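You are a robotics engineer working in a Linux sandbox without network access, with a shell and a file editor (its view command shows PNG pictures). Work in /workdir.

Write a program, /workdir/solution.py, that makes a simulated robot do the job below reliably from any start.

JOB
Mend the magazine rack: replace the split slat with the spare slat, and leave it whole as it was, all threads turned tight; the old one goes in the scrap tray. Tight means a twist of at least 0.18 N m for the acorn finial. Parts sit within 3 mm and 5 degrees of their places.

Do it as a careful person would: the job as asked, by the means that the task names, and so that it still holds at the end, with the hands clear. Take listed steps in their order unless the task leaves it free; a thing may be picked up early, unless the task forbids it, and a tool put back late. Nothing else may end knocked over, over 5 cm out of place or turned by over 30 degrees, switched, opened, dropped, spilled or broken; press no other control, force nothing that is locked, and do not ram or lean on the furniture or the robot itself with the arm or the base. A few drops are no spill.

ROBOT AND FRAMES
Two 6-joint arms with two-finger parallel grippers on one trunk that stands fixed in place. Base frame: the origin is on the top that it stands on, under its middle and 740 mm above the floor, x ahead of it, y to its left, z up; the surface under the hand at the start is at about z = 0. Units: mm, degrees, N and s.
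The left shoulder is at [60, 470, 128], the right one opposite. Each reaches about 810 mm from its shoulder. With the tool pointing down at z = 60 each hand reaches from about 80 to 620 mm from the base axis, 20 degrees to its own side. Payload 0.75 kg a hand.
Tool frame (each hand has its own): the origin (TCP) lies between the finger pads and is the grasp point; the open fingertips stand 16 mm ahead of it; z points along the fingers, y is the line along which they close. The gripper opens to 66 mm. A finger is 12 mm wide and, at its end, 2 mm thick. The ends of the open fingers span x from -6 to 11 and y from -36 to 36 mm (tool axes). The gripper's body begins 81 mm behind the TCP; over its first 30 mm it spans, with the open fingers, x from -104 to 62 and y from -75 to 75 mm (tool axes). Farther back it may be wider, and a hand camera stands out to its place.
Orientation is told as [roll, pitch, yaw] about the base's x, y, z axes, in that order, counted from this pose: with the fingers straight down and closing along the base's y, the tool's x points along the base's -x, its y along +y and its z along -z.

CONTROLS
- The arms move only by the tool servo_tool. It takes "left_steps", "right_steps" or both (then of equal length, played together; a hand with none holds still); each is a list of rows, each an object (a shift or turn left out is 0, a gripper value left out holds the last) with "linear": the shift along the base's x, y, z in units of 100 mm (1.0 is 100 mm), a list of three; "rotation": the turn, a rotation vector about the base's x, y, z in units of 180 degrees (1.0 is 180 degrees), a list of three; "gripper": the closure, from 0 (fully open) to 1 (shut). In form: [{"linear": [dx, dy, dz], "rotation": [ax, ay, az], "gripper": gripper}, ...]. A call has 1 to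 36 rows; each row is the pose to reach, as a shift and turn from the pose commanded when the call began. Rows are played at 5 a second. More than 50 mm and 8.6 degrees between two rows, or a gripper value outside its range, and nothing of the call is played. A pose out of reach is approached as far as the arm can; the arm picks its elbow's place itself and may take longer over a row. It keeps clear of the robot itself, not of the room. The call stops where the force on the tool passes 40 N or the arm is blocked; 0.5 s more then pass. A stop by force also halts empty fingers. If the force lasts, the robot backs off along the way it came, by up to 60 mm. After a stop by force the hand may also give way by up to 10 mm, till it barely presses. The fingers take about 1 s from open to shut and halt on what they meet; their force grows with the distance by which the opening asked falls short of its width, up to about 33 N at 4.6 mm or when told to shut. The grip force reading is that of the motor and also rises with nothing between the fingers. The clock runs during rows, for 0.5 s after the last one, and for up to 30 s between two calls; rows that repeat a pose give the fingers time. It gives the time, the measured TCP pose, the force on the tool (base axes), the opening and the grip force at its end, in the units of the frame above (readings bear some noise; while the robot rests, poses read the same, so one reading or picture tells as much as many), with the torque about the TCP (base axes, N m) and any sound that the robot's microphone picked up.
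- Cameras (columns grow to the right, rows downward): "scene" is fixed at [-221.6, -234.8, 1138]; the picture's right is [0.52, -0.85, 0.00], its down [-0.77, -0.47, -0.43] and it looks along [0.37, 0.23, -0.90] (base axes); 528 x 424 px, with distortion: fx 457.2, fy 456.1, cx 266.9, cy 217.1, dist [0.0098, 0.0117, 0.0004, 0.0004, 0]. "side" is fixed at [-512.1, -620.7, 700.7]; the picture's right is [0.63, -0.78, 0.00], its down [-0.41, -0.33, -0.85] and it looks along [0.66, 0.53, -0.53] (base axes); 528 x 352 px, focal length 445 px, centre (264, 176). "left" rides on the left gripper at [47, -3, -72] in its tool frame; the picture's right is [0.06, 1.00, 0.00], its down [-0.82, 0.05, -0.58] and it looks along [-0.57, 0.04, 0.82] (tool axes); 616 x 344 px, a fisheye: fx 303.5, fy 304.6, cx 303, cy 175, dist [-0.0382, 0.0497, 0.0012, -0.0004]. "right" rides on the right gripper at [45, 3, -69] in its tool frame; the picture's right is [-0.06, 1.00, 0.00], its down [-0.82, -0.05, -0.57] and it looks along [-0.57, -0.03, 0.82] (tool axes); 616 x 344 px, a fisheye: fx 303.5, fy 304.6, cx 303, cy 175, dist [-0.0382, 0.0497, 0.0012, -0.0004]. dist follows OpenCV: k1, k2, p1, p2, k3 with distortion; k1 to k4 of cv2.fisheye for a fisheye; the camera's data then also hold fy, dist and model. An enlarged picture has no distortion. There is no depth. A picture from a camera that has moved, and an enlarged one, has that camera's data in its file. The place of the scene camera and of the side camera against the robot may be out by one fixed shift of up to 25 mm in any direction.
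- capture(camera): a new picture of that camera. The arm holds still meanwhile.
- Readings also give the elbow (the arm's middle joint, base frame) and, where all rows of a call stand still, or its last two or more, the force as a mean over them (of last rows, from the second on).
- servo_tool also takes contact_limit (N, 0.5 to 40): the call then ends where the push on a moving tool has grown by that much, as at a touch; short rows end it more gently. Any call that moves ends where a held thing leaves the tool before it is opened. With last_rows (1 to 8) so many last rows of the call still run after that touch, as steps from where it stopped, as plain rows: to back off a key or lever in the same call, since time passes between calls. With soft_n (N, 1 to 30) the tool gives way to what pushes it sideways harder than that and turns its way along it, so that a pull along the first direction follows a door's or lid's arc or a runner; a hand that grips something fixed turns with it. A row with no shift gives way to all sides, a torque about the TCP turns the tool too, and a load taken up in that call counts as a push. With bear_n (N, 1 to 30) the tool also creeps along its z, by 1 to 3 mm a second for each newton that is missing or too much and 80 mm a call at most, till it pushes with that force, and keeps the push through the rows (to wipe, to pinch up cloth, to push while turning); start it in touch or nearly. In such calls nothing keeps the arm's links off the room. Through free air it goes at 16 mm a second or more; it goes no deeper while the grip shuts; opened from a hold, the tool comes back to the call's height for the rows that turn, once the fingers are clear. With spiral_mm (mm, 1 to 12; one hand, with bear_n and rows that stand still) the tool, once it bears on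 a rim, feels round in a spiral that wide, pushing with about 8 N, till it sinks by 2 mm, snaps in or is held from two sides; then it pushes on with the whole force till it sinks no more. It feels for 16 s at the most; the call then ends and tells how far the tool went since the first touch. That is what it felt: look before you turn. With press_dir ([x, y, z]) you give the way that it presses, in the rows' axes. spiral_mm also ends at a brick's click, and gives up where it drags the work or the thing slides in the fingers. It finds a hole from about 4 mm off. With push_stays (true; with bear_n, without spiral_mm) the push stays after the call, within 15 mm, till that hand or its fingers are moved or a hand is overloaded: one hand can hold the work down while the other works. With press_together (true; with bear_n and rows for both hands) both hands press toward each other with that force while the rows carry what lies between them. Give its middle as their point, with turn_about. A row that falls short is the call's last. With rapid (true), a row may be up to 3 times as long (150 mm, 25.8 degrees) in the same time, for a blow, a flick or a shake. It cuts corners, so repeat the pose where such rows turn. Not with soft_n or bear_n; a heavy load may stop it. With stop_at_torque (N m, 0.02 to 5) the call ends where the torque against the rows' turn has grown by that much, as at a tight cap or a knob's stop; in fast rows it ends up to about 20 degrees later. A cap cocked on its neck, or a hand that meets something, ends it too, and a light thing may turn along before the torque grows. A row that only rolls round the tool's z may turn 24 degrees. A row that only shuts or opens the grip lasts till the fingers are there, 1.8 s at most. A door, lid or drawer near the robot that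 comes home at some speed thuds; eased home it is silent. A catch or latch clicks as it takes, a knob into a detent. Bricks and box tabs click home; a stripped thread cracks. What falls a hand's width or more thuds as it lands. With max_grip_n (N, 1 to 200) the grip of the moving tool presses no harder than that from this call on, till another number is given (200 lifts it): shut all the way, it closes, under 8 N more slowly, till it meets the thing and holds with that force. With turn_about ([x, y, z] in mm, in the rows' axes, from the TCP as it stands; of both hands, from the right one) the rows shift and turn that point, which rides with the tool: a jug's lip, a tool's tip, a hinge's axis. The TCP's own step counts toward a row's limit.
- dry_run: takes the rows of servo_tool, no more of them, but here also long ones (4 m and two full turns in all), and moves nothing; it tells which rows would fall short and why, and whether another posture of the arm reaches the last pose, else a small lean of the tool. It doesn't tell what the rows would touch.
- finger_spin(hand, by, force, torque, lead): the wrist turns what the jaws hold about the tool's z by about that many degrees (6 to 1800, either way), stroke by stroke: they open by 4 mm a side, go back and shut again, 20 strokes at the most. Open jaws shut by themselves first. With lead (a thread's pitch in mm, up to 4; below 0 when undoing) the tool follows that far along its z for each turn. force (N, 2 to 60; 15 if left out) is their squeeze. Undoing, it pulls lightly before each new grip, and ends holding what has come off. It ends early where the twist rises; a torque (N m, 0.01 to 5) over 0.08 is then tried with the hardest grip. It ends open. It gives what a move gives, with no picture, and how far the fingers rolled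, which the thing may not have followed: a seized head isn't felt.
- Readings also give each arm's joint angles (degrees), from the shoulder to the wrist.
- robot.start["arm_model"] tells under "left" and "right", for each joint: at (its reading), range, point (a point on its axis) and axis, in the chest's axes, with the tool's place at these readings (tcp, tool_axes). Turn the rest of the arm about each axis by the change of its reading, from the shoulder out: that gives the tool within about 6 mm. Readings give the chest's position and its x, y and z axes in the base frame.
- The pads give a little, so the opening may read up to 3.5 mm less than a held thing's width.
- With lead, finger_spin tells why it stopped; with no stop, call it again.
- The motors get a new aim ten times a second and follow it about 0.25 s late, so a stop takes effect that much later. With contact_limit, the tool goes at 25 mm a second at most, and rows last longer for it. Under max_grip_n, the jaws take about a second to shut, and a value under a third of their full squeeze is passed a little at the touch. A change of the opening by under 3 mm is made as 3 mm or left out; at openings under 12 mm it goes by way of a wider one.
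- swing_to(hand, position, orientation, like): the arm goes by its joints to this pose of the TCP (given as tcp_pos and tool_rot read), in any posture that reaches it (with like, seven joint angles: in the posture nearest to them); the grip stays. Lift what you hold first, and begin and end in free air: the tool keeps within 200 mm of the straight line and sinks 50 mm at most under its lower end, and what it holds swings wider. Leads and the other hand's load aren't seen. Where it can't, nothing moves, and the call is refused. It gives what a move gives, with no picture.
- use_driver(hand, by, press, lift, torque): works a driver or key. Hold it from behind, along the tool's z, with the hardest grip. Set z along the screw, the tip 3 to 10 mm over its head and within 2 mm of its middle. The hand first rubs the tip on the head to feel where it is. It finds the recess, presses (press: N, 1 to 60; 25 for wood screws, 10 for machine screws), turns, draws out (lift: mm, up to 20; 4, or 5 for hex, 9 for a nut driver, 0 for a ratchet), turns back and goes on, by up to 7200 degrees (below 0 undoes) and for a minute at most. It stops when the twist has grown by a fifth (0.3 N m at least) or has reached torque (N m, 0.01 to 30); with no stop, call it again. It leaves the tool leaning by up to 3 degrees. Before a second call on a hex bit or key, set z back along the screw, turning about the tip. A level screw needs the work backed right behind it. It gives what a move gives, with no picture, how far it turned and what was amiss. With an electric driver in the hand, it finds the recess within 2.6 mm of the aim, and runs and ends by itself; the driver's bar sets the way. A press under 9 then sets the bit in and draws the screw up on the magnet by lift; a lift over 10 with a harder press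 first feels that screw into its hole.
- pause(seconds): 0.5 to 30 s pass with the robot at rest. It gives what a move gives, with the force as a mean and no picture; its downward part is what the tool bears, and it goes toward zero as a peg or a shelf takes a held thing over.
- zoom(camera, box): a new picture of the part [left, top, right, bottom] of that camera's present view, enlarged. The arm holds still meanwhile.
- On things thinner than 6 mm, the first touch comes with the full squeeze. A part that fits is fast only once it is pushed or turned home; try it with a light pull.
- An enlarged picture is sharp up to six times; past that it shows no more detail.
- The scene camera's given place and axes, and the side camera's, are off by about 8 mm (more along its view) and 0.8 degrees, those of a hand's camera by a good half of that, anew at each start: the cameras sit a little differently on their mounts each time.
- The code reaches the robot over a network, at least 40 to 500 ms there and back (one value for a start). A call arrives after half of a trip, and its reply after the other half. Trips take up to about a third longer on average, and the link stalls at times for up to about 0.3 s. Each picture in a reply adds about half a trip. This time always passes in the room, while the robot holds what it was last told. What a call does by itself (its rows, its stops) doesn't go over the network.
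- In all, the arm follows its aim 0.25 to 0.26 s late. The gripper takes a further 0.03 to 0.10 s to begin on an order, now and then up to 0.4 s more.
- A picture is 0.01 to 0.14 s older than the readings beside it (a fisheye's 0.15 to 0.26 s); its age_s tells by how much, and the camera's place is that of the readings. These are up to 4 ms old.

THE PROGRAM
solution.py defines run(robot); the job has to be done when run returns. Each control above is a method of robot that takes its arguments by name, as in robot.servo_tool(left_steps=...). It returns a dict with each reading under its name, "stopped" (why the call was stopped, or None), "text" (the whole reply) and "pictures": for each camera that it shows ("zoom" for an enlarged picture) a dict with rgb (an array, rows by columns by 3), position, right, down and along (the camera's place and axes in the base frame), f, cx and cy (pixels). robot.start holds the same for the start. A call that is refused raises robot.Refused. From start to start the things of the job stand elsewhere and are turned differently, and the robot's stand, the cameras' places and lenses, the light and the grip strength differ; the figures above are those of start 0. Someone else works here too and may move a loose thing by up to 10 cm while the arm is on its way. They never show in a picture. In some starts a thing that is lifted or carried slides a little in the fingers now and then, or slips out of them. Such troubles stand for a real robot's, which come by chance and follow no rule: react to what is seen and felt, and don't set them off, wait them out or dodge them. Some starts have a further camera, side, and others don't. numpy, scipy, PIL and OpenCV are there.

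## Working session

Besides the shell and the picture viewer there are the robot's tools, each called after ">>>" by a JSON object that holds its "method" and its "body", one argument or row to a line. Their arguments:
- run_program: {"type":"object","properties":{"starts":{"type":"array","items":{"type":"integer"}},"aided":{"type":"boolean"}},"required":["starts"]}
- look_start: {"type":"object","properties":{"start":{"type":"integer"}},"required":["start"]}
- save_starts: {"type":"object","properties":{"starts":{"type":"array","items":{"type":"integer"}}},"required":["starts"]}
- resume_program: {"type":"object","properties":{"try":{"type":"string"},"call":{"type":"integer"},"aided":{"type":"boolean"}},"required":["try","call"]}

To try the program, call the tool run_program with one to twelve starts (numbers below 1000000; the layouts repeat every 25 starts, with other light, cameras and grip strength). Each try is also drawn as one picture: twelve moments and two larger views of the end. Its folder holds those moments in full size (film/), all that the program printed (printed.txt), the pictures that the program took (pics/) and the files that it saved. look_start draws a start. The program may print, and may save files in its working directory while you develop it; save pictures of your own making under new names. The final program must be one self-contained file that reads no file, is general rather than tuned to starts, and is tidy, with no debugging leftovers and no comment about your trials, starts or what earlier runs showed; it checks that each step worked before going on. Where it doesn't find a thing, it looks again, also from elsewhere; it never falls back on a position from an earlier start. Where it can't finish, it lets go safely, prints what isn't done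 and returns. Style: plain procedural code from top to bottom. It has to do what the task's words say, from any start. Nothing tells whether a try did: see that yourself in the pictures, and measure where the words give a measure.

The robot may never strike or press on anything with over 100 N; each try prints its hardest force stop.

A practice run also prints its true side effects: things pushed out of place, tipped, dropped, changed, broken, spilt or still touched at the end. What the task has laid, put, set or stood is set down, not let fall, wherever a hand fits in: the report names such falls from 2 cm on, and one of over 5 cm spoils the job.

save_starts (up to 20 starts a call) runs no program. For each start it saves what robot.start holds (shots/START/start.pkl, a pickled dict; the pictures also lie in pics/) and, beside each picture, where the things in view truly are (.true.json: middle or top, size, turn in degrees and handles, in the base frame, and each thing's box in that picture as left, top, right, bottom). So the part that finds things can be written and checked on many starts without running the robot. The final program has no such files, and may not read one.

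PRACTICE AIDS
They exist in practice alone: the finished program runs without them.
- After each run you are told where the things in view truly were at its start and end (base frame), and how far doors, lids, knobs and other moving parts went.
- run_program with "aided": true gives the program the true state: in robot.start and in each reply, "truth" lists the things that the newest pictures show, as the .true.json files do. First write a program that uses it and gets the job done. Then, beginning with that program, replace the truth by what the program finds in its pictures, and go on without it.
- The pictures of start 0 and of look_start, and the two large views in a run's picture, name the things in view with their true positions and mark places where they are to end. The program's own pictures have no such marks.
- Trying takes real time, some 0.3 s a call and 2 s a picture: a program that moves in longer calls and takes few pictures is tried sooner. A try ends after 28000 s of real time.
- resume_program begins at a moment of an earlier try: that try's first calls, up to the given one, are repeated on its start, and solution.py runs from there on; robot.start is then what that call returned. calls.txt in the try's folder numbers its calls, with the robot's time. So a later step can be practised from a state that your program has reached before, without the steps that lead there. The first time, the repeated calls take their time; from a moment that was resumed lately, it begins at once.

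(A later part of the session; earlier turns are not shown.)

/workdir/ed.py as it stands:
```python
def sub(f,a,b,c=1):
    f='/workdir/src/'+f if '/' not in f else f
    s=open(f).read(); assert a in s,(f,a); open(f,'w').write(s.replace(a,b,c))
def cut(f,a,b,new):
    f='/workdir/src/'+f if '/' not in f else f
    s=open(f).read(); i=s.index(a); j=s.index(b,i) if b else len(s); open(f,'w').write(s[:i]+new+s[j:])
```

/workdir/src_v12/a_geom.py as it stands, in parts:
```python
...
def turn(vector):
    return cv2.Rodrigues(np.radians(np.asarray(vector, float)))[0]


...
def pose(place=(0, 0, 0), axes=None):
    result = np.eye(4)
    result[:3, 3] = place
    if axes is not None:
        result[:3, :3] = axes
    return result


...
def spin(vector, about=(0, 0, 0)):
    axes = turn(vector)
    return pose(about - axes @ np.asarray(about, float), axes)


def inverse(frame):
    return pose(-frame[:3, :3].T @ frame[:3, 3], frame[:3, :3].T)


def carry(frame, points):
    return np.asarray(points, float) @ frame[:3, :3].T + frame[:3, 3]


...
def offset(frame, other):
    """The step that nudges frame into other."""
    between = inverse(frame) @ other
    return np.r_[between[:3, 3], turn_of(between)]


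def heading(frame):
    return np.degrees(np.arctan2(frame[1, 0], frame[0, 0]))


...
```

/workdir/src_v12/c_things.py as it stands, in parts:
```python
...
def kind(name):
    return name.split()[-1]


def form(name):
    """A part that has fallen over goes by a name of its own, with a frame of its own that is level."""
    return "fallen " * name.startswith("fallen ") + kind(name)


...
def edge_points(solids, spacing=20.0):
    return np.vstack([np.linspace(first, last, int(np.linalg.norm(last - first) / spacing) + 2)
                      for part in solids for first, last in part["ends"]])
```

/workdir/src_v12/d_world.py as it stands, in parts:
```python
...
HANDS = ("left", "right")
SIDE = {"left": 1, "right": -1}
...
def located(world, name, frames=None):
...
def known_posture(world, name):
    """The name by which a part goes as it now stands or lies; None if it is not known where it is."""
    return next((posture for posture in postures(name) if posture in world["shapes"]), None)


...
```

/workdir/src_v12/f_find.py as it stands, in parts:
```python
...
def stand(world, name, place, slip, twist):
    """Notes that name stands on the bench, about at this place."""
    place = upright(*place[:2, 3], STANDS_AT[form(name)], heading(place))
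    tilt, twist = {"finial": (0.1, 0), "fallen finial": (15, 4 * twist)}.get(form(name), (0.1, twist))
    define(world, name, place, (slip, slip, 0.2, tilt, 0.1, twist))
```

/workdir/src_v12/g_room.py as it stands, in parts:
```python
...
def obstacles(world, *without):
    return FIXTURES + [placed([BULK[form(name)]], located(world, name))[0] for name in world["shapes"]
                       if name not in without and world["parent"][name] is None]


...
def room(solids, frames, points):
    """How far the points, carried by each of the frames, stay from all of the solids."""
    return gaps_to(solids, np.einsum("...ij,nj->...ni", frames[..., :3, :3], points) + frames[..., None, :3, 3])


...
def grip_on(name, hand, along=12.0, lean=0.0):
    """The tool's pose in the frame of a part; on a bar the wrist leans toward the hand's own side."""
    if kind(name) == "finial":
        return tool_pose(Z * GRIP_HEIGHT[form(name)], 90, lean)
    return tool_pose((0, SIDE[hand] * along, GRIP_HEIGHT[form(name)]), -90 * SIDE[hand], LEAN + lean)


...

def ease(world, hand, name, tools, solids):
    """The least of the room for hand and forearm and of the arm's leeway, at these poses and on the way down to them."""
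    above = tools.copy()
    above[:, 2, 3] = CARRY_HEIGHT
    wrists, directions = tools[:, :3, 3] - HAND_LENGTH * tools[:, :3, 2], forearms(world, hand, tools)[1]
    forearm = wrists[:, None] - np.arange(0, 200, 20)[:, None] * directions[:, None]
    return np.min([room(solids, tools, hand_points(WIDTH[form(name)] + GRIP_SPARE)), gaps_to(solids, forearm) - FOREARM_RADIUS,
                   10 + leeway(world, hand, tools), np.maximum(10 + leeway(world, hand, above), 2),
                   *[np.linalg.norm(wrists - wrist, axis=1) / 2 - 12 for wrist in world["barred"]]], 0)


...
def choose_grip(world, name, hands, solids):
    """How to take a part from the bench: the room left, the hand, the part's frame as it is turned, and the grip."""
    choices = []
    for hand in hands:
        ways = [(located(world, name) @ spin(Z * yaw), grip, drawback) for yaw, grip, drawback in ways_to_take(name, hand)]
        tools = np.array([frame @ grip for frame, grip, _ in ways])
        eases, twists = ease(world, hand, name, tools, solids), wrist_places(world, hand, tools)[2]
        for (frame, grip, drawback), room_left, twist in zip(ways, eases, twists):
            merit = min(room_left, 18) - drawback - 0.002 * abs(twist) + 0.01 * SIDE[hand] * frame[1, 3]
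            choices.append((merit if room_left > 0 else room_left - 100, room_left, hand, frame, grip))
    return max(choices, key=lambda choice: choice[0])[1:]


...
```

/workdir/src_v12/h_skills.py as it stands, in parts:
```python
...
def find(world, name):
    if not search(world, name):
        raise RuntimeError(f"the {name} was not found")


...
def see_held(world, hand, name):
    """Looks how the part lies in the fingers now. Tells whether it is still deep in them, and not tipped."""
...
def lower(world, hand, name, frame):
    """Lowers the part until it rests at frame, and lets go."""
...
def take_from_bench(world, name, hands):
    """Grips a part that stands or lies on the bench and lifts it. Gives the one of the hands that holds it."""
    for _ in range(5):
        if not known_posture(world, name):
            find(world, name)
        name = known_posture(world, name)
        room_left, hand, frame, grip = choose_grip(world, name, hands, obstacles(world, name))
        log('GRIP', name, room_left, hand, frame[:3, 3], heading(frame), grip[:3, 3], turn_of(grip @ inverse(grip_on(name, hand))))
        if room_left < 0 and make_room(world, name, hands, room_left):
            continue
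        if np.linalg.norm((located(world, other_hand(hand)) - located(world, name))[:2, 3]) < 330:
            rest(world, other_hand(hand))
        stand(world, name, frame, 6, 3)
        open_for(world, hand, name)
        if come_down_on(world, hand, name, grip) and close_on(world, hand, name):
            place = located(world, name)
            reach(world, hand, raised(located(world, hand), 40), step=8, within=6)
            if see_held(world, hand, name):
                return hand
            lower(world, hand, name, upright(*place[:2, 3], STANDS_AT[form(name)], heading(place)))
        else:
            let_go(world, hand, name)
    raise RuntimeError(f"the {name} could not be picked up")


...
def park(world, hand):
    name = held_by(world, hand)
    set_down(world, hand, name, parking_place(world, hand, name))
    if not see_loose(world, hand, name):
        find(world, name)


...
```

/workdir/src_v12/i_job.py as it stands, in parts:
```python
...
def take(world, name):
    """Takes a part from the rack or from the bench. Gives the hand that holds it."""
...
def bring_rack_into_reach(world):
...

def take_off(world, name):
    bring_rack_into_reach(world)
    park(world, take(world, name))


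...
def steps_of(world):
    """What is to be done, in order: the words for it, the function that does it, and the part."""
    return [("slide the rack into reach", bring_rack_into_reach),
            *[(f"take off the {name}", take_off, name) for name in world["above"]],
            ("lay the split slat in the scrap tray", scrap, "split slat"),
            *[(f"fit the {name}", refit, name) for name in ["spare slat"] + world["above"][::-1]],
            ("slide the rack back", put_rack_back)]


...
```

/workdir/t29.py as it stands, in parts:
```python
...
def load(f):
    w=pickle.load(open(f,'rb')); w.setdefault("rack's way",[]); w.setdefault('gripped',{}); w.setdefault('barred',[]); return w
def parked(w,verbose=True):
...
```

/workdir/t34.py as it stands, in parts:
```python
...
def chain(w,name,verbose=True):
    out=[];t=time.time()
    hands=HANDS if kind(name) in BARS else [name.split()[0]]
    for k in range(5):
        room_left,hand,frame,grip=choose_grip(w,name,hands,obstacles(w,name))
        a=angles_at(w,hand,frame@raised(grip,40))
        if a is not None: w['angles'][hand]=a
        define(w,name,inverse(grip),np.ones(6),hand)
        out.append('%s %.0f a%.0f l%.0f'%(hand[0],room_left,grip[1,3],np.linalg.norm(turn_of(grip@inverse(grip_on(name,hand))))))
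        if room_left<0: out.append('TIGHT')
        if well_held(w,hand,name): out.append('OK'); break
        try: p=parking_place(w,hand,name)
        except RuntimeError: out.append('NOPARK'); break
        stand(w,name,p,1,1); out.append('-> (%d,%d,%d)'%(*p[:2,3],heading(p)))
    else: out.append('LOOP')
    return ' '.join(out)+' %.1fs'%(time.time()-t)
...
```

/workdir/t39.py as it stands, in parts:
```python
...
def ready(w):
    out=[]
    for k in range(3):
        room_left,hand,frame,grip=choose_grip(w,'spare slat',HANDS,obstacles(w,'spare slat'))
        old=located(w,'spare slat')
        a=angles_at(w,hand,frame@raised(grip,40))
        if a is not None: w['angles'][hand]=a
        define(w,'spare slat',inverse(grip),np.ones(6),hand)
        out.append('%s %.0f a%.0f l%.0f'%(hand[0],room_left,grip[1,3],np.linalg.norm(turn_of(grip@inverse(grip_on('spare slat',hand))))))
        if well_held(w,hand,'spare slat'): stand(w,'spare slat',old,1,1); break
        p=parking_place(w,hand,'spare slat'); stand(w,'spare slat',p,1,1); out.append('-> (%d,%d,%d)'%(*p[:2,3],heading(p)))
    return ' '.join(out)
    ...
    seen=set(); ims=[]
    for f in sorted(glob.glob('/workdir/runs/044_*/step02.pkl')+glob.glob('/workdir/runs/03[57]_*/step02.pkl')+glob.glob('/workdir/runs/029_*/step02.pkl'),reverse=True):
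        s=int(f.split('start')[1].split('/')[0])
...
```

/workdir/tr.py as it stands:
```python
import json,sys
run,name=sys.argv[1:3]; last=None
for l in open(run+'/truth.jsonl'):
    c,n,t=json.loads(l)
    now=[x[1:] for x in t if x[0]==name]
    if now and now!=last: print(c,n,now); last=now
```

View /workdir/v/m.png

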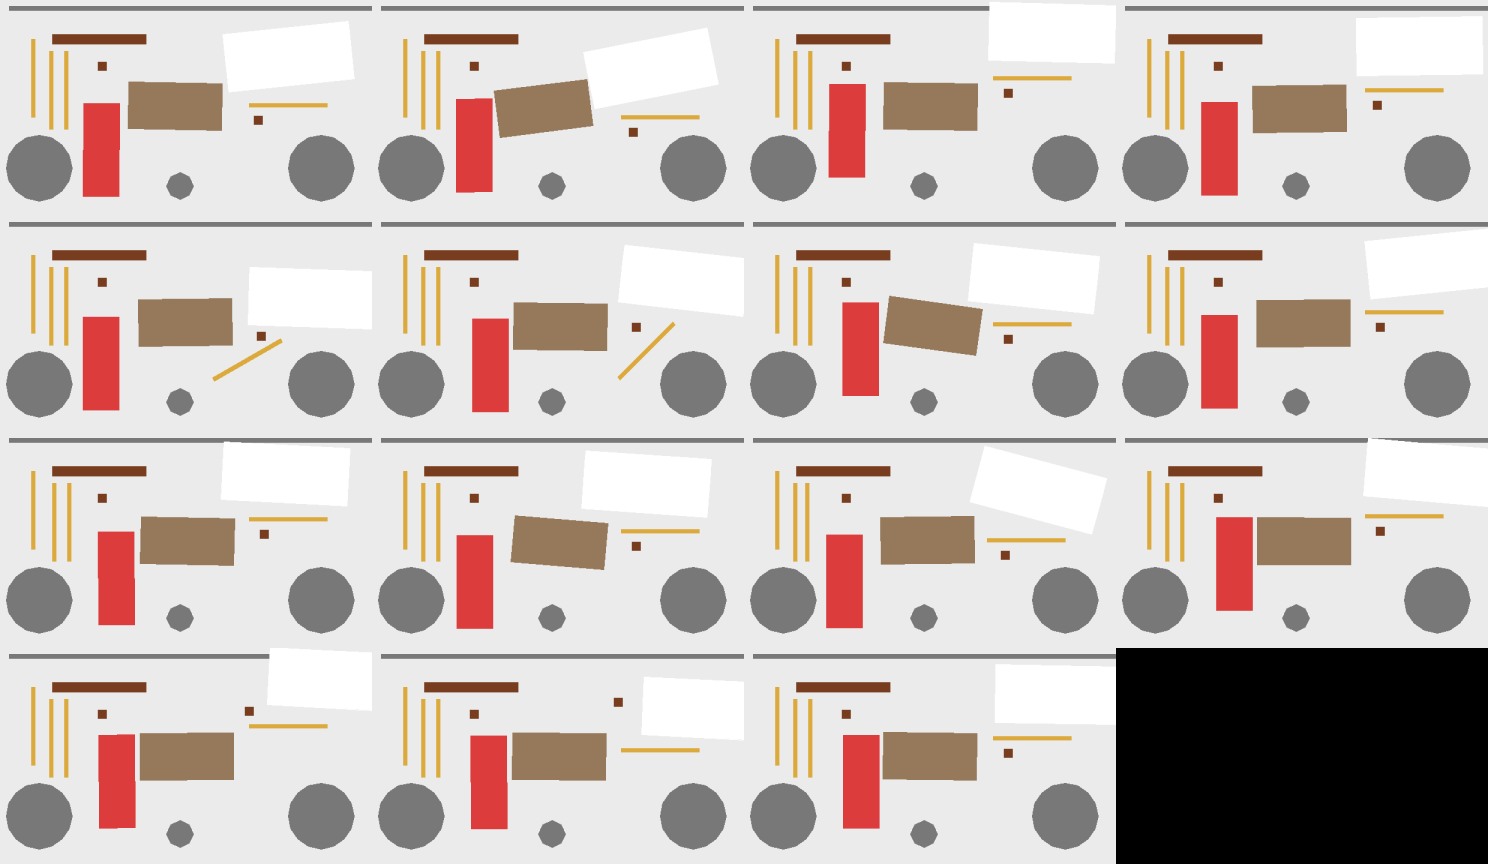

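```bash
cd /workdir && grep -n "well_held\|\"barred\"\|\"gripped\"" src/*.py | cut -c1-200; sed -n 1,40p src/d_world.py; sed -n 328,358p src/h_skills.py; cat ed.py
```

```text
src/d_world.py:173:             "sure": {}, "gripped": {}, "barred": []}
src/e_motion.py:162:    world["barred"].append(carry(tool, -Z * HAND_LENGTH))
src/g_room.py:49:def well_held(world, hand, name):
src/g_room.py:63:                   *[np.linalg.norm(wrists - wrist, axis=1) / 2 - 12 for wrist in world["barred"]]], 0)
src/h_skills.py:118:    slip = offset(inverse(world["gripped"][hand]), inverse(world["frames"][name]))
src/h_skills.py:198:    world["gripped"][hand] = frame
src/h_skills.py:332:    world["gripped"][hand] = world["gripped"][hand] @ TOPPLED["finial"]
src/h_skills.py:333:    define(world, name, world["gripped"][hand], (0.2, 1, 1, 0.3, 0.3, 0.3), hand)
src/h_skills.py:541:    if not well_held(world, hand, name):
src/i_job.py:84:        elif rack_in_reach(world) and well_held(world, hand, name):


# ---------------------------------------------------------------- what is known, and how well
# Every uncertain quantity (an arm's errors, a camera's mount, a thing's pose) is a frame of six numbers
# that hangs on a parent. One Kalman filter holds them all, so each picture improves all that it bears on.

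HANDS = ("left", "right")
SIDE = {"left": 1, "right": -1}
JOINTS = [0, 1, 3, 4, 5, 6]
PLAY = np.array([0.45, 0.45, 0.45, 0.1, 0.1, 0.1])
ON_BENCH = np.array([1, 1, 0, 0, 0, 1])


def arm_chain(world, hand, angles):
    """The tool's pose at these joint angles, and its change per degree of each joint."""
    model = world["models"][hand]
    frame = shift(*world["chest"])
    axes, points = [], []
    for joint, angle in zip(JOINTS, angles):
        axis, point = unit(np.array(model["axis"][joint])), np.array(model["point"][joint])
        axes.append(frame[:3, :3] @ axis)
        points.append(carry(frame, point))
        frame = frame @ spin(axis * (angle - model["at"][joint]), point)
    tool = frame @ pose(model["tcp"], Rotation.from_matrix(np.transpose(model["tool_axes"])).as_matrix())
    return tool, np.vstack([np.radians(np.cross(axes, tool[:3, 3] - points)).T, np.transpose(axes)])


def angles_for(world, hand, tool, start):
    """The joint angles near start that bring the ideal arm to the pose tool, or None."""
    angles = np.array(start, float)
    for _ in range(40):
        frame, rates = arm_chain(world, hand, angles)
        miss = np.r_[tool[:3, 3] - frame[:3, 3], turn_of(tool[:3, :3] @ frame[:3, :3].T)]
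        if np.abs(miss).max() < 0.01:
            return angles
        step = np.linalg.lstsq(rates, miss, rcond=1e-4)[0]
        angles += step * min(1, 25 / np.abs(step).max())
    return None



def stand_up(world, hand, name):
    """Swings a finial that was picked up from its side onto its foot. How it then stands has to be seen afresh."""
    lose_track(world, held_by(world, hand))
    world["gripped"][hand] = world["gripped"][hand] @ TOPPLED["finial"]
    define(world, name, world["gripped"][hand], (0.2, 1, 1, 0.3, 0.3, 0.3), hand)
    world["shapes"][name] = FINIAL
    set_down(world, hand, name, parking_place(world, hand, name))
    find(world, name)


# ---------------------------------------------------------------- sliding the rack

MOST_LEAD = np.array([26, 26, 0, 0, 0, 6])


def drag(world, hand, goal, within):
    """Draws the held rack to the goal in short steps. The arm gives, so its aim is led by what it trails."""
    first, grip = located(world, "rack"), relation(world, "rack", hand)[0]
    count, lead, held = strides(first, goal, 20, 3), np.zeros(6), grip
    for k in range(1, count + 12):
        aim = between(first, goal, min(k / count, 1)) @ shift(DEPTH)
        if move(world, hand, nudged(aim, lead) @ shift(-DEPTH) @ grip, step=8, swing=2, free=False):
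            raise RuntimeError("the rack does not slide")
        rail = located(world, hand) @ inverse(held) @ shift(DEPTH, 0, RAIL_TOP)
        stand(world, "rack", upright(*rail[:3, 3], heading(rail)) @ shift(-DEPTH), 3, 1.5)
        if k >= count:
            see_rack(world, hand)
            held = relation(world, "rack", hand)[0]
        miss = offset(located(world, "rack") @ shift(DEPTH), aim) * ON_BENCH
        log('drag', k, count, 'miss', miss[[0, 1, 5]], 'lead', lead[[0, 1, 5]])
def sub(f,a,b,c=1):
    f='/workdir/src/'+f if '/' not in f else f
    s=open(f).read(); assert a in s,(f,a); open(f,'w').write(s.replace(a,b,c))
def cut(f,a,b,new):
    f='/workdir/src/'+f if '/' not in f else f
    s=open(f).read(); i=s.index(a); j=s.index(b,i) if b else len(s); open(f,'w').write(s[:i]+new+s[j:])
```

```bash
cd /workdir && cat > /tmp/e.py <<'EOF'
import sys; sys.path.insert(0,'/workdir')
from ed import *
cut('g_room.py','def well_held(','def ease(','''def fit_for_work(hand, name, grip):
    """Whether a part lies in this grip about as it has to for fitting it."""
    miss = offset(grip_on(name, hand, 0), grip)
    return np.linalg.norm(miss[:3]) < 35 and np.linalg.norm(miss[3:]) < 10


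def well_held(world, hand, name):
    return fit_for_work(hand, name, inverse(world["frames"][name]))


''')
sub('g_room.py','''            merit = min(room_left, 18) - drawback - 0.002 * abs(twist) + 0.01 * SIDE[hand] * frame[1, 3]
''','''            repeats = sum(part == name and np.allclose(grip, used) for part, used in world["makeshift grips"])
            merit = min(room_left, 18) - drawback - 8 * repeats - 0.002 * abs(twist) + 0.01 * SIDE[hand] * frame[1, 3]
''')
sub('d_world.py','"barred": []}','"barred": [], "makeshift grips": []}')
sub('h_skills.py','''            if see_held(world, hand, name):
                return hand
            lower(''','''            if see_held(world, hand, name):
                if name == known_name(name) and not fit_for_work(hand, name, grip):
                    world["makeshift grips"].append((name, grip))
                return hand
            lower(''')
sub('i_job.py','''def take_off(world, name):''','''def lay_ready(world, name):
    """Moves a part out of a cramped spot, while there is room, so that it can be gripped well later on."""
    for _ in range(3):
        bring_rack_into_reach(world)
        if not known_posture(world, name):
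            find(world, name)
        if known_posture(world, name) != name:
            return
        _, hand, _, grip = choose_grip(world, name, HANDS, obstacles(world, name))
        if fit_for_work(hand, name, grip):
            return
        park(world, take(world, name))


def take_off(world, name):''')
sub('i_job.py','''    return [("slide the rack into reach", bring_rack_into_reach),
''','''    return [("slide the rack into reach", bring_rack_into_reach),
            ("lay the spare slat ready", lay_ready, "spare slat"),
''')
EOF
python3 /tmp/e.py; grep -n "def kind\|def form\|def known_posture\|def postures" -A6 src/*.py | head -50; cat devrun.py | sed -n 1,200p | grep -n "pkl\|setdefault" 
```

```text
src/c_things.py:45:def kind(name):
src/c_things.py-46-    return name.split()[-1]
src/c_things.py-47-
src/c_things.py-48-
src/c_things.py:49:def form(name):
src/c_things.py-50-    """A part that has fallen over goes by a name of its own, with a frame of its own that is level."""
src/c_things.py-51-    return "fallen " * name.startswith("fallen ") + kind(name)
src/c_things.py-52-
src/c_things.py-53-
src/c_things.py:54:def postures(name):
src/c_things.py-55-    name = name.removeprefix("fallen ")
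src/c_things.py-56-    return [name, "fallen " + name] if kind(name) in TOPPLED else [name]
src/c_things.py-57-
src/c_things.py-58-
src/c_things.py-59-def slat_seat(level):
src/c_things.py-60-    return shift(z=SLAT_FLOOR + (level + 0.5) * SLAT_HEIGHT)
--
src/d_world.py:66:def known_posture(world, name):
src/d_world.py-67-    """The name by which a part goes as it now stands or lies; None if it is not known where it is."""
src/d_world.py-68-    return next((posture for posture in postures(name) if posture in world["shapes"]), None)
src/d_world.py-69-
src/d_world.py-70-
src/d_world.py-71-def ancestry(world, name):
src/d_world.py-72-    if name in HANDS:
24:        with open('fits.pkl','ab') as o: pickle.dump((N[0]+1,CALLS[0],{k:v for k,v in picture.items() if k not in('rgb','colours')},solids,guess,freedom,others,spacing,r['pose'],r['share']),o)
28:    pickle.dump({k:v for k,v in world.items() if k!='robot'},open(name+'.pkl','wb'))
31:    w=pickle.load(open(path,'rb'));w['robot']=robot;w.setdefault('barred',[])
62:    """resume: path of a stepNN.pkl; hook(world,k) is called before step k"""
```

```bash
cd /workdir && python3 - <<'EOF'
import sys; sys.path.insert(0,'/workdir')
from ed import *
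sub('h_skills.py','if name == known_name(name) and not','if form(name) == kind(name) and not')
sub('/workdir/devrun.py',"w.setdefault('barred',[])","w.setdefault('barred',[]);w.setdefault('makeshift grips',[])")
sub('/workdir/t29.py',"w.setdefault('barred',[]);","w.setdefault('barred',[]); w.setdefault('makeshift grips',[]);")
sub('/workdir/t34.py',"        try: p=parking_place","        w['makeshift grips'].append((name,grip))\n        try: p=parking_place")
sub('/workdir/t39.py',"        p=parking_place","        w['makeshift grips'].append(('spare slat',grip)); p=parking_place")
EOF
cat > t40.py <<'EOF'
from t39 import *
for f in ['/workdir/runs/044_start66/step09.pkl','/workdir/runs/041_start66/step09.pkl','/workdir/runs/037_start66/step09.pkl']:
    if os.path.exists(f): w=load(f); print(chain(w,'spare slat'))
for f in sorted(glob.glob('/workdir/runs/*_start16/step02.pkl')+glob.glob('/workdir/runs/*_start66/step02.pkl')):
    try:
        w=load(f); r=ready(w); parked(w,False); print(f[14:25],r,'|',chain(w,'spare slat'))
    except Exception as e: print(f,repr(e))
EOF
python3 t40.py
```

```text
r 7 a70 l45 -> (110,-135,-165) r 2 a-70 l20 -> (110,-135,14) r 2 a-95 l0 -> (110,-120,14) r 4 a95 l45 -> (110,-120,-165) r 7 a-70 l20 -> (110,-135,14) LOOP 34.0s
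r 7 a70 l45 -> (110,-135,-165) r 3 a-70 l20 -> (110,-135,14) r 2 a-45 l20 -> (95,-180,29) r 8 a-22 l0 OK 20.7s
r 7 a70 l45 -> (110,-135,-165) r 12 a-45 l20 -> (95,-180,29) r 7 a-22 l0 OK 14.5s
028_start16 r 6 a70 l45 -> (140,-210,-149) r 21 a-22 l0 | r 10 a-12 l0 OK 0.1s
029_start16 r 6 a70 l45 -> (140,-210,-149) r 22 a-22 l0 | r 10 a-12 l0 OK 0.1s
037_start66 r 5 a70 l45 -> (140,-210,-149) r 15 a-22 l0 | r 11 a-22 l0 OK 0.1s
041_start66 r 6 a70 l45 -> (110,-210,-135) r 19 a45 l45 -> (140,-225,-149) r 20 a-22 l0 | r 15 a-12 l0 OK 0.1s
044_start66 r 6 a70 l45 -> (110,-210,-135) r 18 a45 l45 -> (140,-225,-149) r 19 a-22 l0 | r 14 a-12 l0 OK 0.1s
```

```bash
cd /workdir && cat > t41.py <<'EOF'
# offline: mover stress test with the spare laid ready first
from t39 import *
import copy
rng=np.random.default_rng(int(sys.argv[1]))
fs={}
for f in sorted(glob.glob('/workdir/runs/044_*/step02.pkl')+glob.glob('/workdir/runs/03[57]_*/step02.pkl')+glob.glob('/workdir/runs/029_*/step02.pkl')):
    fs[int(f.split('start')[1].split('/')[0])%25]=f
def mover(w,name):
    p0=located(w,name)
    for _ in range(100):
        a=rng.uniform(0,360); p=pose(turn(Z*a)@X*rng.uniform(45,100))@p0@spin(Z*rng.uniform(-20,20))
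        pts=edge_points([BULK[form(name)]],10)
        if room(obstacles(w,name),p[None],pts)[0]>5 and carry(p,pts)[:,0].min()>-80 and carry(p,pts)[:,1].max()<570:
            stand(w,name,p,1,1); return p
n=0
for k in sorted(fs)[int(sys.argv[1])%2::2]:
    f=fs[k]; w0=load(f); w=copy.deepcopy(w0); ready(w); parked(w,False)
    for it in range(4):
        w1=copy.deepcopy(w); p=mover(w1,'spare slat'); r=chain(w1,'spare slat'); n+=1
        if 'TIGHT' in r or 'OK' not in r or r.count('->')>1: print(k,'late',p[:2,3].round(),round(heading(p)),r,flush=True)
    for it in range(2):
        w1=copy.deepcopy(w0); p=mover(w1,'spare slat'); n+=1
        if p is None: continue
        r=chain(w1,'spare slat')
        if 'TIGHT' in r or 'OK' not in r or r.count('->')>1: print(k,'early',p[:2,3].round(),round(heading(p)),r,flush=True)
print('done',n)
EOF
(python3 t41.py 0 > /tmp/a0.txt 2>&1 &); python3 t41.py 1 > /tmp/a1.txt 2>&1; sleep 20; cat /tmp/a0.txt /tmp/a1.txt | cut -c1-230
```

```text
2 late [ 149. -200.] -103 r -3 a95 l20 TIGHT -> (250,-340,0) r 9 a0 l0 OK 2.8s
10 late [ 294. -417.] -7 r -6 a95 l45 TIGHT -> (260,-340,180) r 22 a12 l0 OK 2.7s
10 early [  45. -305.] 71 r -20 a-95 l20 TIGHT -> (170,-315,45) r 8 a-12 l0 OK 7.1s
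12 late [  82. -333.] 65 r -13 a-95 l20 TIGHT -> (170,-315,45) r 10 a-22 l0 OK 9.1s
19 late [ 397. -301.] -2 r -8 a-95 l0 TIGHT -> (370,-360,0) r 13 a22 l0 OK 2.6s
done 72
```

```bash
cd /workdir && sleep 60; cat /tmp/a0.txt | cut -c1-230
```

```text
2 late [ 149. -200.] -103 r -3 a95 l20 TIGHT -> (250,-340,0) r 9 a0 l0 OK 2.8s
10 late [ 294. -417.] -7 r -6 a95 l45 TIGHT -> (260,-340,180) r 22 a12 l0 OK 2.7s
10 early [  45. -305.] 71 r -20 a-95 l20 TIGHT -> (170,-315,45) r 8 a-12 l0 OK 7.1s
12 late [  82. -333.] 65 r -13 a-95 l20 TIGHT -> (170,-315,45) r 10 a-22 l0 OK 9.1s
done 78
```

>>> {"method": "run_program", "body": {
  "starts": [66,16,91,112,110,101,118,121],
  "aided": true
}}

```text
start 66: the program ran to its end; ended at 1339 s after 800 calls; force stops 0; side effects: none; picture: runs/045_start66/film.png
truly, at the start (base frame, mm): ash slat middle [78.0, -50.0, 56.0], turned -90.0 degrees; ash slat middle [78.0, -50.0, 81.0], turned -90.0 degrees; spare slat middle [52.0, -336.0, 12.0], turned 11.0 degrees; ash slat middle [78.0, -50.0, 131.0], turned -90.0 degrees; ash slat middle [78.0, -50.0, 156.0], turned -90.0 degrees; ash slat middle [78.0, -50.0, 181.0], turned -90.0 degrees; top rail middle [78.0, -50.0, 204.0], turned -90.0 degrees; acorn finial middle [78.0, 86.0, 231.0], turned -90.0 degrees; acorn finial middle [78.0, -186.0, 231.0], turned -90.0 degrees; split slat middle [78.0, -50.0, 106.0], turned -90.0 degrees; scrap top [130.0, 260.0, 4.0], turned -90.0 degrees; leaflet middle [348.0, -441.0, 133.0], turned -92.0 degrees; magazine rack middle [141.0, -50.0, 125.0], turned -90.0 degrees; carpenter pencil middle [539.0, 457.0, 4.0], turned -84.0 degrees; scrap tray middle [130.0, 260.0, 18.0], turned -90.0 degrees
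truly, at the end (base frame, mm): ash slat middle [79.0, -51.0, 56.0], turned -90.0 degrees; ash slat middle [79.0, -51.0, 81.0], turned -90.0 degrees; spare slat middle [80.0, -50.0, 106.0], turned -90.0 degrees; ash slat middle [80.0, -51.0, 131.0], turned -90.0 degrees; ash slat middle [80.0, -51.0, 156.0], turned -90.0 degrees; ash slat middle [80.0, -51.0, 181.0], turned -90.0 degrees; top rail middle [80.0, -51.0, 204.0], turned -90.0 degrees; acorn finial middle [80.0, 85.0, 231.0], turned 136.0 degrees; acorn finial middle [79.0, -187.0, 231.0], turned -127.0 degrees; split slat middle [127.0, 261.0, 16.0], turned -180.0 degrees; scrap top [130.0, 260.0, 4.0], turned -90.0 degrees; leaflet middle [348.0, -441.0, 133.0], turned -92.0 degrees; scrap tray middle [130.0, 260.0, 18.0], turned -90.0 degrees; magazine rack middle [142.0, -51.0, 125.0], turned -90.0 degrees
The rack is mended.

start 16: the program ran to its end; ended at 1423 s after 829 calls; force stops 0; side effects: none; picture: runs/045_start16/film.png
truly, at the start (base frame, mm): ash slat middle [78.0, -50.0, 56.0], turned -90.0 degrees; ash slat middle [78.0, -50.0, 81.0], turned -90.0 degrees; spare slat middle [52.0, -336.0, 12.0], turned 11.0 degrees; ash slat middle [78.0, -50.0, 131.0], turned -90.0 degrees; ash slat middle [78.0, -50.0, 156.0], turned -90.0 degrees; ash slat middle [78.0, -50.0, 181.0], turned -90.0 degrees; top rail middle [78.0, -50.0, 204.0], turned -90.0 degrees; acorn finial middle [78.0, 86.0, 231.0], turned -90.0 degrees; acorn finial middle [78.0, -186.0, 231.0], turned -90.0 degrees; split slat middle [78.0, -50.0, 106.0], turned -90.0 degrees; scrap top [130.0, 260.0, 4.0], turned -90.0 degrees; leaflet middle [348.0, -441.0, 133.0], turned -92.0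 degrees; carpenter pencil middle [539.0, 457.0, 4.0], turned -84.0 degrees; magazine rack middle [141.0, -50.0, 125.0], turned -90.0 degrees; scrap tray middle [130.0, 260.0, 18.0], turned -90.0 degrees
truly, at the end (base frame, mm): ash slat middle [76.0, -52.0, 56.0], turned -90.0 degrees; ash slat middle [76.0, -52.0, 81.0], turned -90.0 degrees; spare slat middle [76.0, -52.0, 106.0], turned -90.0 degrees; ash slat middle [76.0, -53.0, 131.0], turned -90.0 degrees; ash slat middle [76.0, -53.0, 156.0], turned -90.0 degrees; ash slat middle [76.0, -53.0, 181.0], turned -90.0 degrees; top rail middle [77.0, -53.0, 204.0], turned -90.0 degrees; acorn finial middle [76.0, 84.0, 231.0], turned 158.0 degrees; acorn finial middle [76.0, -188.0, 231.0], turned -18.0 degrees; split slat middle [130.0, 258.0, 16.0], turned 179.0 degrees; scrap top [130.0, 260.0, 4.0], turned -90.0 degrees; leaflet middle [348.0, -441.0, 133.0], turned -92.0 degrees; scrap tray middle [130.0, 260.0, 18.0], turned -90.0 degrees; magazine rack middle [139.0, -52.0, 125.0], turned -90.0 degrees; carpenter pencil middle [539.0, 457.0, 4.0], turned -84.0 degrees
The rack is mended.

start 91: the program ran to its end; ended at 1529 s after 819 calls; force stops 0; side effects: none; picture: runs/045_start91/film.png
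truly, at the start (base frame, mm): ash slat middle [78.0, -50.0, 56.0], turned -90.0 degrees; ash slat middle [78.0, -50.0, 81.0], turned -90.0 degrees; spare slat middle [52.0, -336.0, 12.0], turned 11.0 degrees; ash slat middle [78.0, -50.0, 131.0], turned -90.0 degrees; ash slat middle [78.0, -50.0, 156.0], turned -90.0 degrees; ash slat middle [78.0, -50.0, 181.0], turned -90.0 degrees; top rail middle [78.0, -50.0, 204.0], turned -90.0 degrees; acorn finial middle [78.0, 86.0, 231.0], turned -90.0 degrees; acorn finial middle [78.0, -186.0, 231.0], turned -90.0 degrees; split slat middle [78.0, -50.0, 106.0], turned -90.0 degrees; scrap top [130.0, 260.0, 4.0], turned -90.0 degrees; leaflet middle [348.0, -441.0, 133.0], turned -92.0 degrees; carpenter pencil middle [539.0, 457.0, 4.0], turned -84.0 degrees; scrap tray middle [130.0, 260.0, 18.0], turned -90.0 degrees
truly, at the end (base frame, mm): ash slat middle [77.0, -52.0, 56.0], turned -90.0 degrees; ash slat middle [77.0, -52.0, 81.0], turned -90.0 degrees; spare slat middle [77.0, -51.0, 106.0], turned -90.0 degrees; ash slat middle [77.0, -52.0, 131.0], turned -90.0 degrees; ash slat middle [77.0, -52.0, 156.0], turned -90.0 degrees; ash slat middle [77.0, -52.0, 181.0], turned -90.0 degrees; top rail middle [77.0, -52.0, 204.0], turned -90.0 degrees; acorn finial middle [77.0, 84.0, 231.0], turned 160.0 degrees; acorn finial middle [77.0, -188.0, 231.0], turned -130.0 degrees; split slat middle [130.0, 258.0, 16.0], turned 180.0 degrees; scrap top [130.0, 260.0, 4.0], turned -90.0 degrees; leaflet middle [348.0, -441.0, 133.0], turned -92.0 degrees; scrap tray middle [130.0, 260.0, 18.0], turned -90.0 degrees; magazine rack middle [140.0, -52.0, 125.0], turned -90.0 degrees; carpenter pencil middle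 [539.0, 457.0, 4.0], turned -84.0 degrees
The rack is mended.

start 112: the program ran to its end; ended at 1343 s after 776 calls; force stops 0; side effects: none; picture: runs/045_start112/film.png
truly, at the start (base frame, mm): ash slat middle [78.0, -100.0, 56.0], turned -90.0 degrees; ash slat middle [78.0, -100.0, 81.0], turned -90.0 degrees; spare slat middle [78.0, -330.0, 12.0], turned -10.0 degrees; ash slat middle [78.0, -100.0, 131.0], turned -90.0 degrees; ash slat middle [78.0, -100.0, 156.0], turned -90.0 degrees; ash slat middle [78.0, -100.0, 181.0], turned -90.0 degrees; top rail middle [78.0, -100.0, 204.0], turned -90.0 degrees; acorn finial middle [78.0, 36.0, 231.0], turned -90.0 degrees; acorn finial middle [78.0, -236.0, 231.0], turned -90.0 degrees; split slat middle [78.0, -100.0, 106.0], turned -90.0 degrees; scrap top [130.0, 210.0, 4.0], turned -90.0 degrees; leaflet middle [414.0, -437.0, 133.0], turned -96.0 degrees; magazine rack middle [141.0, -100.0, 125.0], turned -90.0 degrees; carpenter pencil middle [539.0, 407.0, 4.0], turned -84.0 degrees
truly, at the end (base frame, mm): ash slat middle [77.0, -101.0, 56.0], turned -90.0 degrees; ash slat middle [77.0, -101.0, 81.0], turned -90.0 degrees; spare slat middle [77.0, -101.0, 106.0], turned 90.0 degrees; ash slat middle [77.0, -102.0, 131.0], turned -90.0 degrees; ash slat middle [77.0, -102.0, 156.0], turned -90.0 degrees; ash slat middle [77.0, -101.0, 181.0], turned -90.0 degrees; top rail middle [77.0, -102.0, 204.0], turned -90.0 degrees; acorn finial middle [76.0, 35.0, 231.0], turned 165.0 degrees; acorn finial middle [78.0, -237.0, 231.0], turned 42.0 degrees; split slat middle [129.0, 220.0, 16.0], turned 180.0 degrees; scrap top [130.0, 210.0, 4.0], turned -90.0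 degrees; leaflet middle [414.0, -437.0, 133.0], turned -96.0 degrees; magazine rack middle [140.0, -101.0, 125.0], turned -90.0 degrees; scrap tray middle [130.0, 210.0, 18.0], turned -90.0 degrees; carpenter pencil middle [539.0, 407.0, 4.0], turned -84.0 degrees
The rack is mended.

start 110: the program ran to its end; ended at 1872 s after 943 calls; force stops 0; side effects: none; picture: runs/045_start110/film.png
truly, at the start (base frame, mm): ash slat middle [128.0, -100.0, 56.0], turned -90.0 degrees; ash slat middle [128.0, -100.0, 81.0], turned -90.0 degrees; spare slat middle [116.0, -340.0, 12.0], turned -4.0 degrees; ash slat middle [128.0, -100.0, 131.0], turned -90.0 degrees; ash slat middle [128.0, -100.0, 156.0], turned -90.0 degrees; ash slat middle [128.0, -100.0, 181.0], turned -90.0 degrees; top rail middle [128.0, -100.0, 204.0], turned -90.0 degrees; acorn finial middle [128.0, 36.0, 231.0], turned -90.0 degrees; acorn finial middle [128.0, -236.0, 231.0], turned -90.0 degrees; split slat middle [128.0, -100.0, 106.0], turned -90.0 degrees; scrap top [180.0, 210.0, 4.0], turned -90.0 degrees; leaflet middle [416.0, -369.0, 133.0], turned -96.0 degrees; magazine rack middle [191.0, -100.0, 125.0], turned -90.0 degrees
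truly, at the end (base frame, mm): ash slat middle [126.0, -101.0, 56.0], turned -90.0 degrees; ash slat middle [126.0, -101.0, 81.0], turned -90.0 degrees; spare slat middle [127.0, -101.0, 106.0], turned -90.0 degrees; ash slat middle [127.0, -101.0, 131.0], turned -90.0 degrees; ash slat middle [127.0, -101.0, 156.0], turned -90.0 degrees; ash slat middle [127.0, -101.0, 181.0], turned -90.0 degrees; top rail middle [127.0, -102.0, 204.0], turned -90.0 degrees; acorn finial middle [126.0, 35.0, 231.0], turned 140.0 degrees; acorn finial middle [127.0, -237.0, 231.0], turned -122.0 degrees; split slat middle [181.0, 215.0, 16.0], turned 180.0 degrees; scrap top [180.0, 210.0, 4.0], turned -90.0 degrees; leaflet middle [416.0, -369.0, 133.0], turned -96.0 degrees; magazine rack middle [189.0, -101.0, 125.0], turned -90.0 degrees; scrap tray middle [180.0, 210.0, 18.0], turned -90.0 degrees
Trying to take off the top rail: the top rail slipped out of the fingers
Trying to take off the number 5 slat: the number 5 slat slipped out of the fingers
Trying to fit the top rail: the top rail slipped out of the fingers
The rack is mended.

start 101: the program ran to its end; ended at 1230 s after 766 calls; force stops 0; side effects: none; picture: runs/045_start101/film.png
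truly, at the start (base frame, mm): ash slat middle [78.0, -50.0, 56.0], turned -90.0 degrees; ash slat middle [78.0, -50.0, 81.0], turned -90.0 degrees; spare slat middle [122.0, -318.0, 12.0], turned -22.0 degrees; ash slat middle [78.0, -50.0, 131.0], turned -90.0 degrees; ash slat middle [78.0, -50.0, 156.0], turned -90.0 degrees; ash slat middle [78.0, -50.0, 181.0], turned -90.0 degrees; top rail middle [78.0, -50.0, 204.0], turned -90.0 degrees; acorn finial middle [78.0, 86.0, 231.0], turned -90.0 degrees; acorn finial middle [78.0, -186.0, 231.0], turned -90.0 degrees; split slat middle [78.0, -50.0, 106.0], turned -90.0 degrees; scrap top [130.0, 260.0, 4.0], turned -90.0 degrees; leaflet middle [445.0, -363.0, 133.0], turned -84.0 degrees; magazine rack middle [141.0, -50.0, 125.0], turned -90.0 degrees; carpenter pencil middle [539.0, 457.0, 4.0], turned -84.0 degrees; scrap tray middle [130.0, 260.0, 18.0], turned -90.0 degrees
truly, at the end (base frame, mm): ash slat middle [77.0, -51.0, 56.0], turned -90.0 degrees; ash slat middle [77.0, -51.0, 81.0], turned -90.0 degrees; spare slat middle [77.0, -50.0, 106.0], turned 90.0 degrees; ash slat middle [77.0, -51.0, 131.0], turned -90.0 degrees; ash slat middle [77.0, -51.0, 156.0], turned -90.0 degrees; ash slat middle [77.0, -51.0, 181.0], turned -90.0 degrees; top rail middle [77.0, -51.0, 204.0], turned -90.0 degrees; acorn finial middle [76.0, 85.0, 231.0], turned 152.0 degrees; acorn finial middle [78.0, -187.0, 231.0], turned -60.0 degrees; split slat middle [127.0, 266.0, 16.0], turned -180.0 degrees; scrap top [130.0, 260.0, 4.0], turned -90.0 degrees; leaflet middle [445.0, -363.0, 133.0], turned -84.0 degrees; scrap tray middle [130.0, 260.0, 18.0], turned -90.0 degrees; magazine rack middle [140.0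, -50.0, 125.0], turned -90.0 degrees; carpenter pencil middle [539.0, 457.0, 4.0], turned -84.0 degrees
The rack is mended.

start 118: the program ran to its end; ended at 1310 s after 787 calls; force stops 0; side effects: none; picture: runs/045_start118/film.png
truly, at the start (base frame, mm): ash slat middle [78.0, -50.0, 56.0], turned -90.0 degrees; ash slat middle [78.0, -50.0, 81.0], turned -90.0 degrees; spare slat middle [69.0, -279.0, 12.0], turned -16.0 degrees; ash slat middle [78.0, -50.0, 131.0], turned -90.0 degrees; ash slat middle [78.0, -50.0, 156.0], turned -90.0 degrees; ash slat middle [78.0, -50.0, 181.0], turned -90.0 degrees; top rail middle [78.0, -50.0, 204.0], turned -90.0 degrees; acorn finial middle [78.0, 86.0, 231.0], turned -90.0 degrees; acorn finial middle [78.0, -186.0, 231.0], turned -90.0 degrees; split slat middle [78.0, -50.0, 106.0], turned -90.0 degrees; scrap top [130.0, 260.0, 4.0], turned -90.0 degrees; leaflet middle [475.0, -406.0, 133.0], turned -89.0 degrees; magazine rack middle [141.0, -50.0, 125.0], turned -90.0 degrees; carpenter pencil middle [539.0, 457.0, 4.0], turned -84.0 degrees; scrap tray middle [130.0, 260.0, 18.0], turned -90.0 degrees
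truly, at the end (base frame, mm): ash slat middle [77.0, -50.0, 56.0], turned -90.0 degrees; ash slat middle [77.0, -50.0, 81.0], turned -90.0 degrees; spare slat middle [77.0, -50.0, 106.0], turned -90.0 degrees; ash slat middle [77.0, -50.0, 131.0], turned -90.0 degrees; ash slat middle [77.0, -50.0, 156.0], turned -90.0 degrees; ash slat middle [77.0, -50.0, 181.0], turned -90.0 degrees; top rail middle [78.0, -51.0, 204.0], turned -90.0 degrees; acorn finial middle [76.0, 86.0, 231.0], turned 162.0 degrees; acorn finial middle [78.0, -186.0, 231.0], turned -34.0 degrees; split slat middle [127.0, 261.0, 16.0], turned -180.0 degrees; scrap top [130.0, 260.0, 4.0], turned -90.0 degrees; leaflet middle [475.0, -406.0, 133.0], turned -89.0 degrees; scrap tray middle [130.0, 260.0, 18.0], turned -90.0 degrees; magazine rack middle [140.0, -50.0, 125.0], turned -90.0 degrees; carpenter pencil middle [539.0, 457.0, 4.0], turned -84.0 degrees
The rack is mended.

start 121: the program ran to its end; ended at 1707 s after 882 calls; force stops 0; side effects: none; picture: runs/045_start121/film.png
truly, at the start (base frame, mm): ash slat middle [78.0, -50.0, 56.0], turned -90.0 degrees; ash slat middle [78.0, -50.0, 81.0], turned -90.0 degrees; spare slat middle [106.0, -330.0, 12.0], turned -11.0 degrees; ash slat middle [78.0, -50.0, 131.0], turned -90.0 degrees; ash slat middle [78.0, -50.0, 156.0], turned -90.0 degrees; top rail middle [78.0, -50.0, 204.0], turned -90.0 degrees; acorn finial middle [78.0, 86.0, 231.0], turned -90.0 degrees; acorn finial middle [78.0, -186.0, 231.0], turned -90.0 degrees; split slat middle [78.0, -50.0, 106.0], turned -90.0 degrees; scrap top [130.0, 260.0, 4.0], turned -90.0 degrees; leaflet middle [384.0, -330.0, 133.0], turned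 -79.0 degrees; carpenter pencil middle [539.0, 457.0, 4.0], turned -84.0 degrees; scrap tray middle [130.0, 260.0, 18.0], turned -90.0 degrees; magazine rack middle [141.0, -50.0, 125.0], turned -90.0 degrees
truly, at the end (base frame, mm): ash slat middle [78.0, -51.0, 56.0], turned -90.0 degrees; ash slat middle [78.0, -51.0, 81.0], turned -90.0 degrees; spare slat middle [78.0, -51.0, 106.0], turned -90.0 degrees; ash slat middle [79.0, -52.0, 131.0], turned -90.0 degrees; ash slat middle [79.0, -52.0, 156.0], turned -90.0 degrees; ash slat middle [79.0, -52.0, 181.0], turned -90.0 degrees; top rail middle [79.0, -52.0, 204.0], turned -90.0 degrees; acorn finial middle [79.0, 84.0, 231.0], turned 166.0 degrees; acorn finial middle [78.0, -188.0, 231.0], turned -166.0 degrees; split slat middle [128.0, 264.0, 16.0], turned 180.0 degrees; scrap top [130.0, 260.0, 4.0], turned -90.0 degrees; leaflet middle [386.0, -336.0, 133.0], turned -79.0 degrees; scrap tray middle [130.0, 260.0, 18.0], turned -90.0 degrees; magazine rack middle [141.0, -52.0, 125.0], turned -90.0 degrees
Trying to take off the number 5 slat: the number 5 slat slipped out of the fingers
Trying to take off the number 5 slat: the number 5 slat slipped out of the fingers
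The rack is mended.
```

```bash
cd /workdir && cp -r src src_v13; python3 tr.py runs/045_start121 leaflet | head; grep -n "STEP\|PLAN\|SLID" runs/045_start121/log.txt | cut -c1-200; for r in runs/04[45]_*; do echo $r $(python3 tr.py $r leaflet | wc -l) $(python3 tr.py $r "scrap tray" | wc -l); done
```

```text
1 0 [[[384.0, -330.0, 133.0], -79.0, 0]]
577 456 [[[384.0, -331.0, 133.0], -79.0, 0]]
611 483 [[[385.0, -331.0, 133.0], -79.0, 0]]
616 491 [[[385.0, -332.0, 133.0], -79.0, 0]]
662 522 [[[385.0, -333.0, 133.0], -79.0, 0]]
682 527 [[[385.0, -334.0, 133.0], -79.0, 0]]
696 532 [[[386.0, -336.0, 133.0], -79.0, 0]]
1:=== STEP 1 look the job over call 0 clock 0.0
73:=== STEP 2 slide the rack into reach call 43 clock 82.8
74:PLAN 11.203751 left [(array([81.2, 20. ]), np.float64(8.0)), (array([194.,  20.]), np.float64(8.0))]
118:SLID [ 4.39  0.79 -0.01  0.03  0.01  0.51]
121:=== STEP 3 lay the spare slat ready call 70 clock 131.9
147:=== STEP 4 take off the right finial call 90 clock 180.8
219:=== STEP 5 take off the left finial call 165 clock 343.9
268:=== STEP 6 take off the top rail call 243 clock 509.4
287:=== STEP 7 take off the number 6 slat call 260 clock 549.4
305:=== STEP 8 take off the number 5 slat call 276 clock 587.4
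467:=== STEP 9 take off the number 4 slat call 343 clock 727.1
487:=== STEP 10 lay the split slat in the scrap tray call 361 clock 768.2
510:=== STEP 11 fit the spare slat call 381 clock 814.6
619:=== STEP 12 fit the number 4 slat call 441 clock 909.0
713:=== STEP 13 fit the number 5 slat call 484 clock 982.4
794:=== STEP 14 fit the number 6 slat call 533 clock 1055.1
915:=== STEP 15 fit the top rail call 583 clock 1133.3
980:=== STEP 16 fit the left finial call 622 clock 1191.4
1065:=== STEP 17 fit the right finial call 715 clock 1372.1
1299:=== STEP 18 slide the rack back call 852 clock 1657.7
1300:PLAN left [(array([81.44, 10.13]), np.float64(9.373294304202817)), (array([ 81.44, -51.98]), np.float64(0.34066940298070775))]
1338:SLID [ 0.09 -1.65 -0.16 -0.02  0.03 -0.47]
1339:PLAN right [(array([ 81.5 , -53.63]), np.float64(-0.12811768828099887)), (array([ 81.5 , -52.02]), np.float64(0.346044080152044))]
1342:=== STEP 19 leave the hands clear call 879 clock 1698.3
1345:=== STEP 20 leave the hands clear call 879 clock 1698.3
runs/044_start25 1 3
runs/044_start51 1 3
runs/044_start53 1 3
runs/044_start54 1 3
runs/044_start56 1 3
runs/044_start60 1 3
runs/044_start62 1 3
runs/044_start66 1 3
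runs/044_start68 1 1
runs/044_start69 1 3
runs/044_start71 1 3
runs/044_start76 1 3
runs/045_start101 1 3
runs/045_start110 1 3
runs/045_start112 1 3
runs/045_start118 1 3
runs/045_start121 7 3
runs/045_start16 1 1
runs/045_start66 1 3
runs/045_start91 1 3
```

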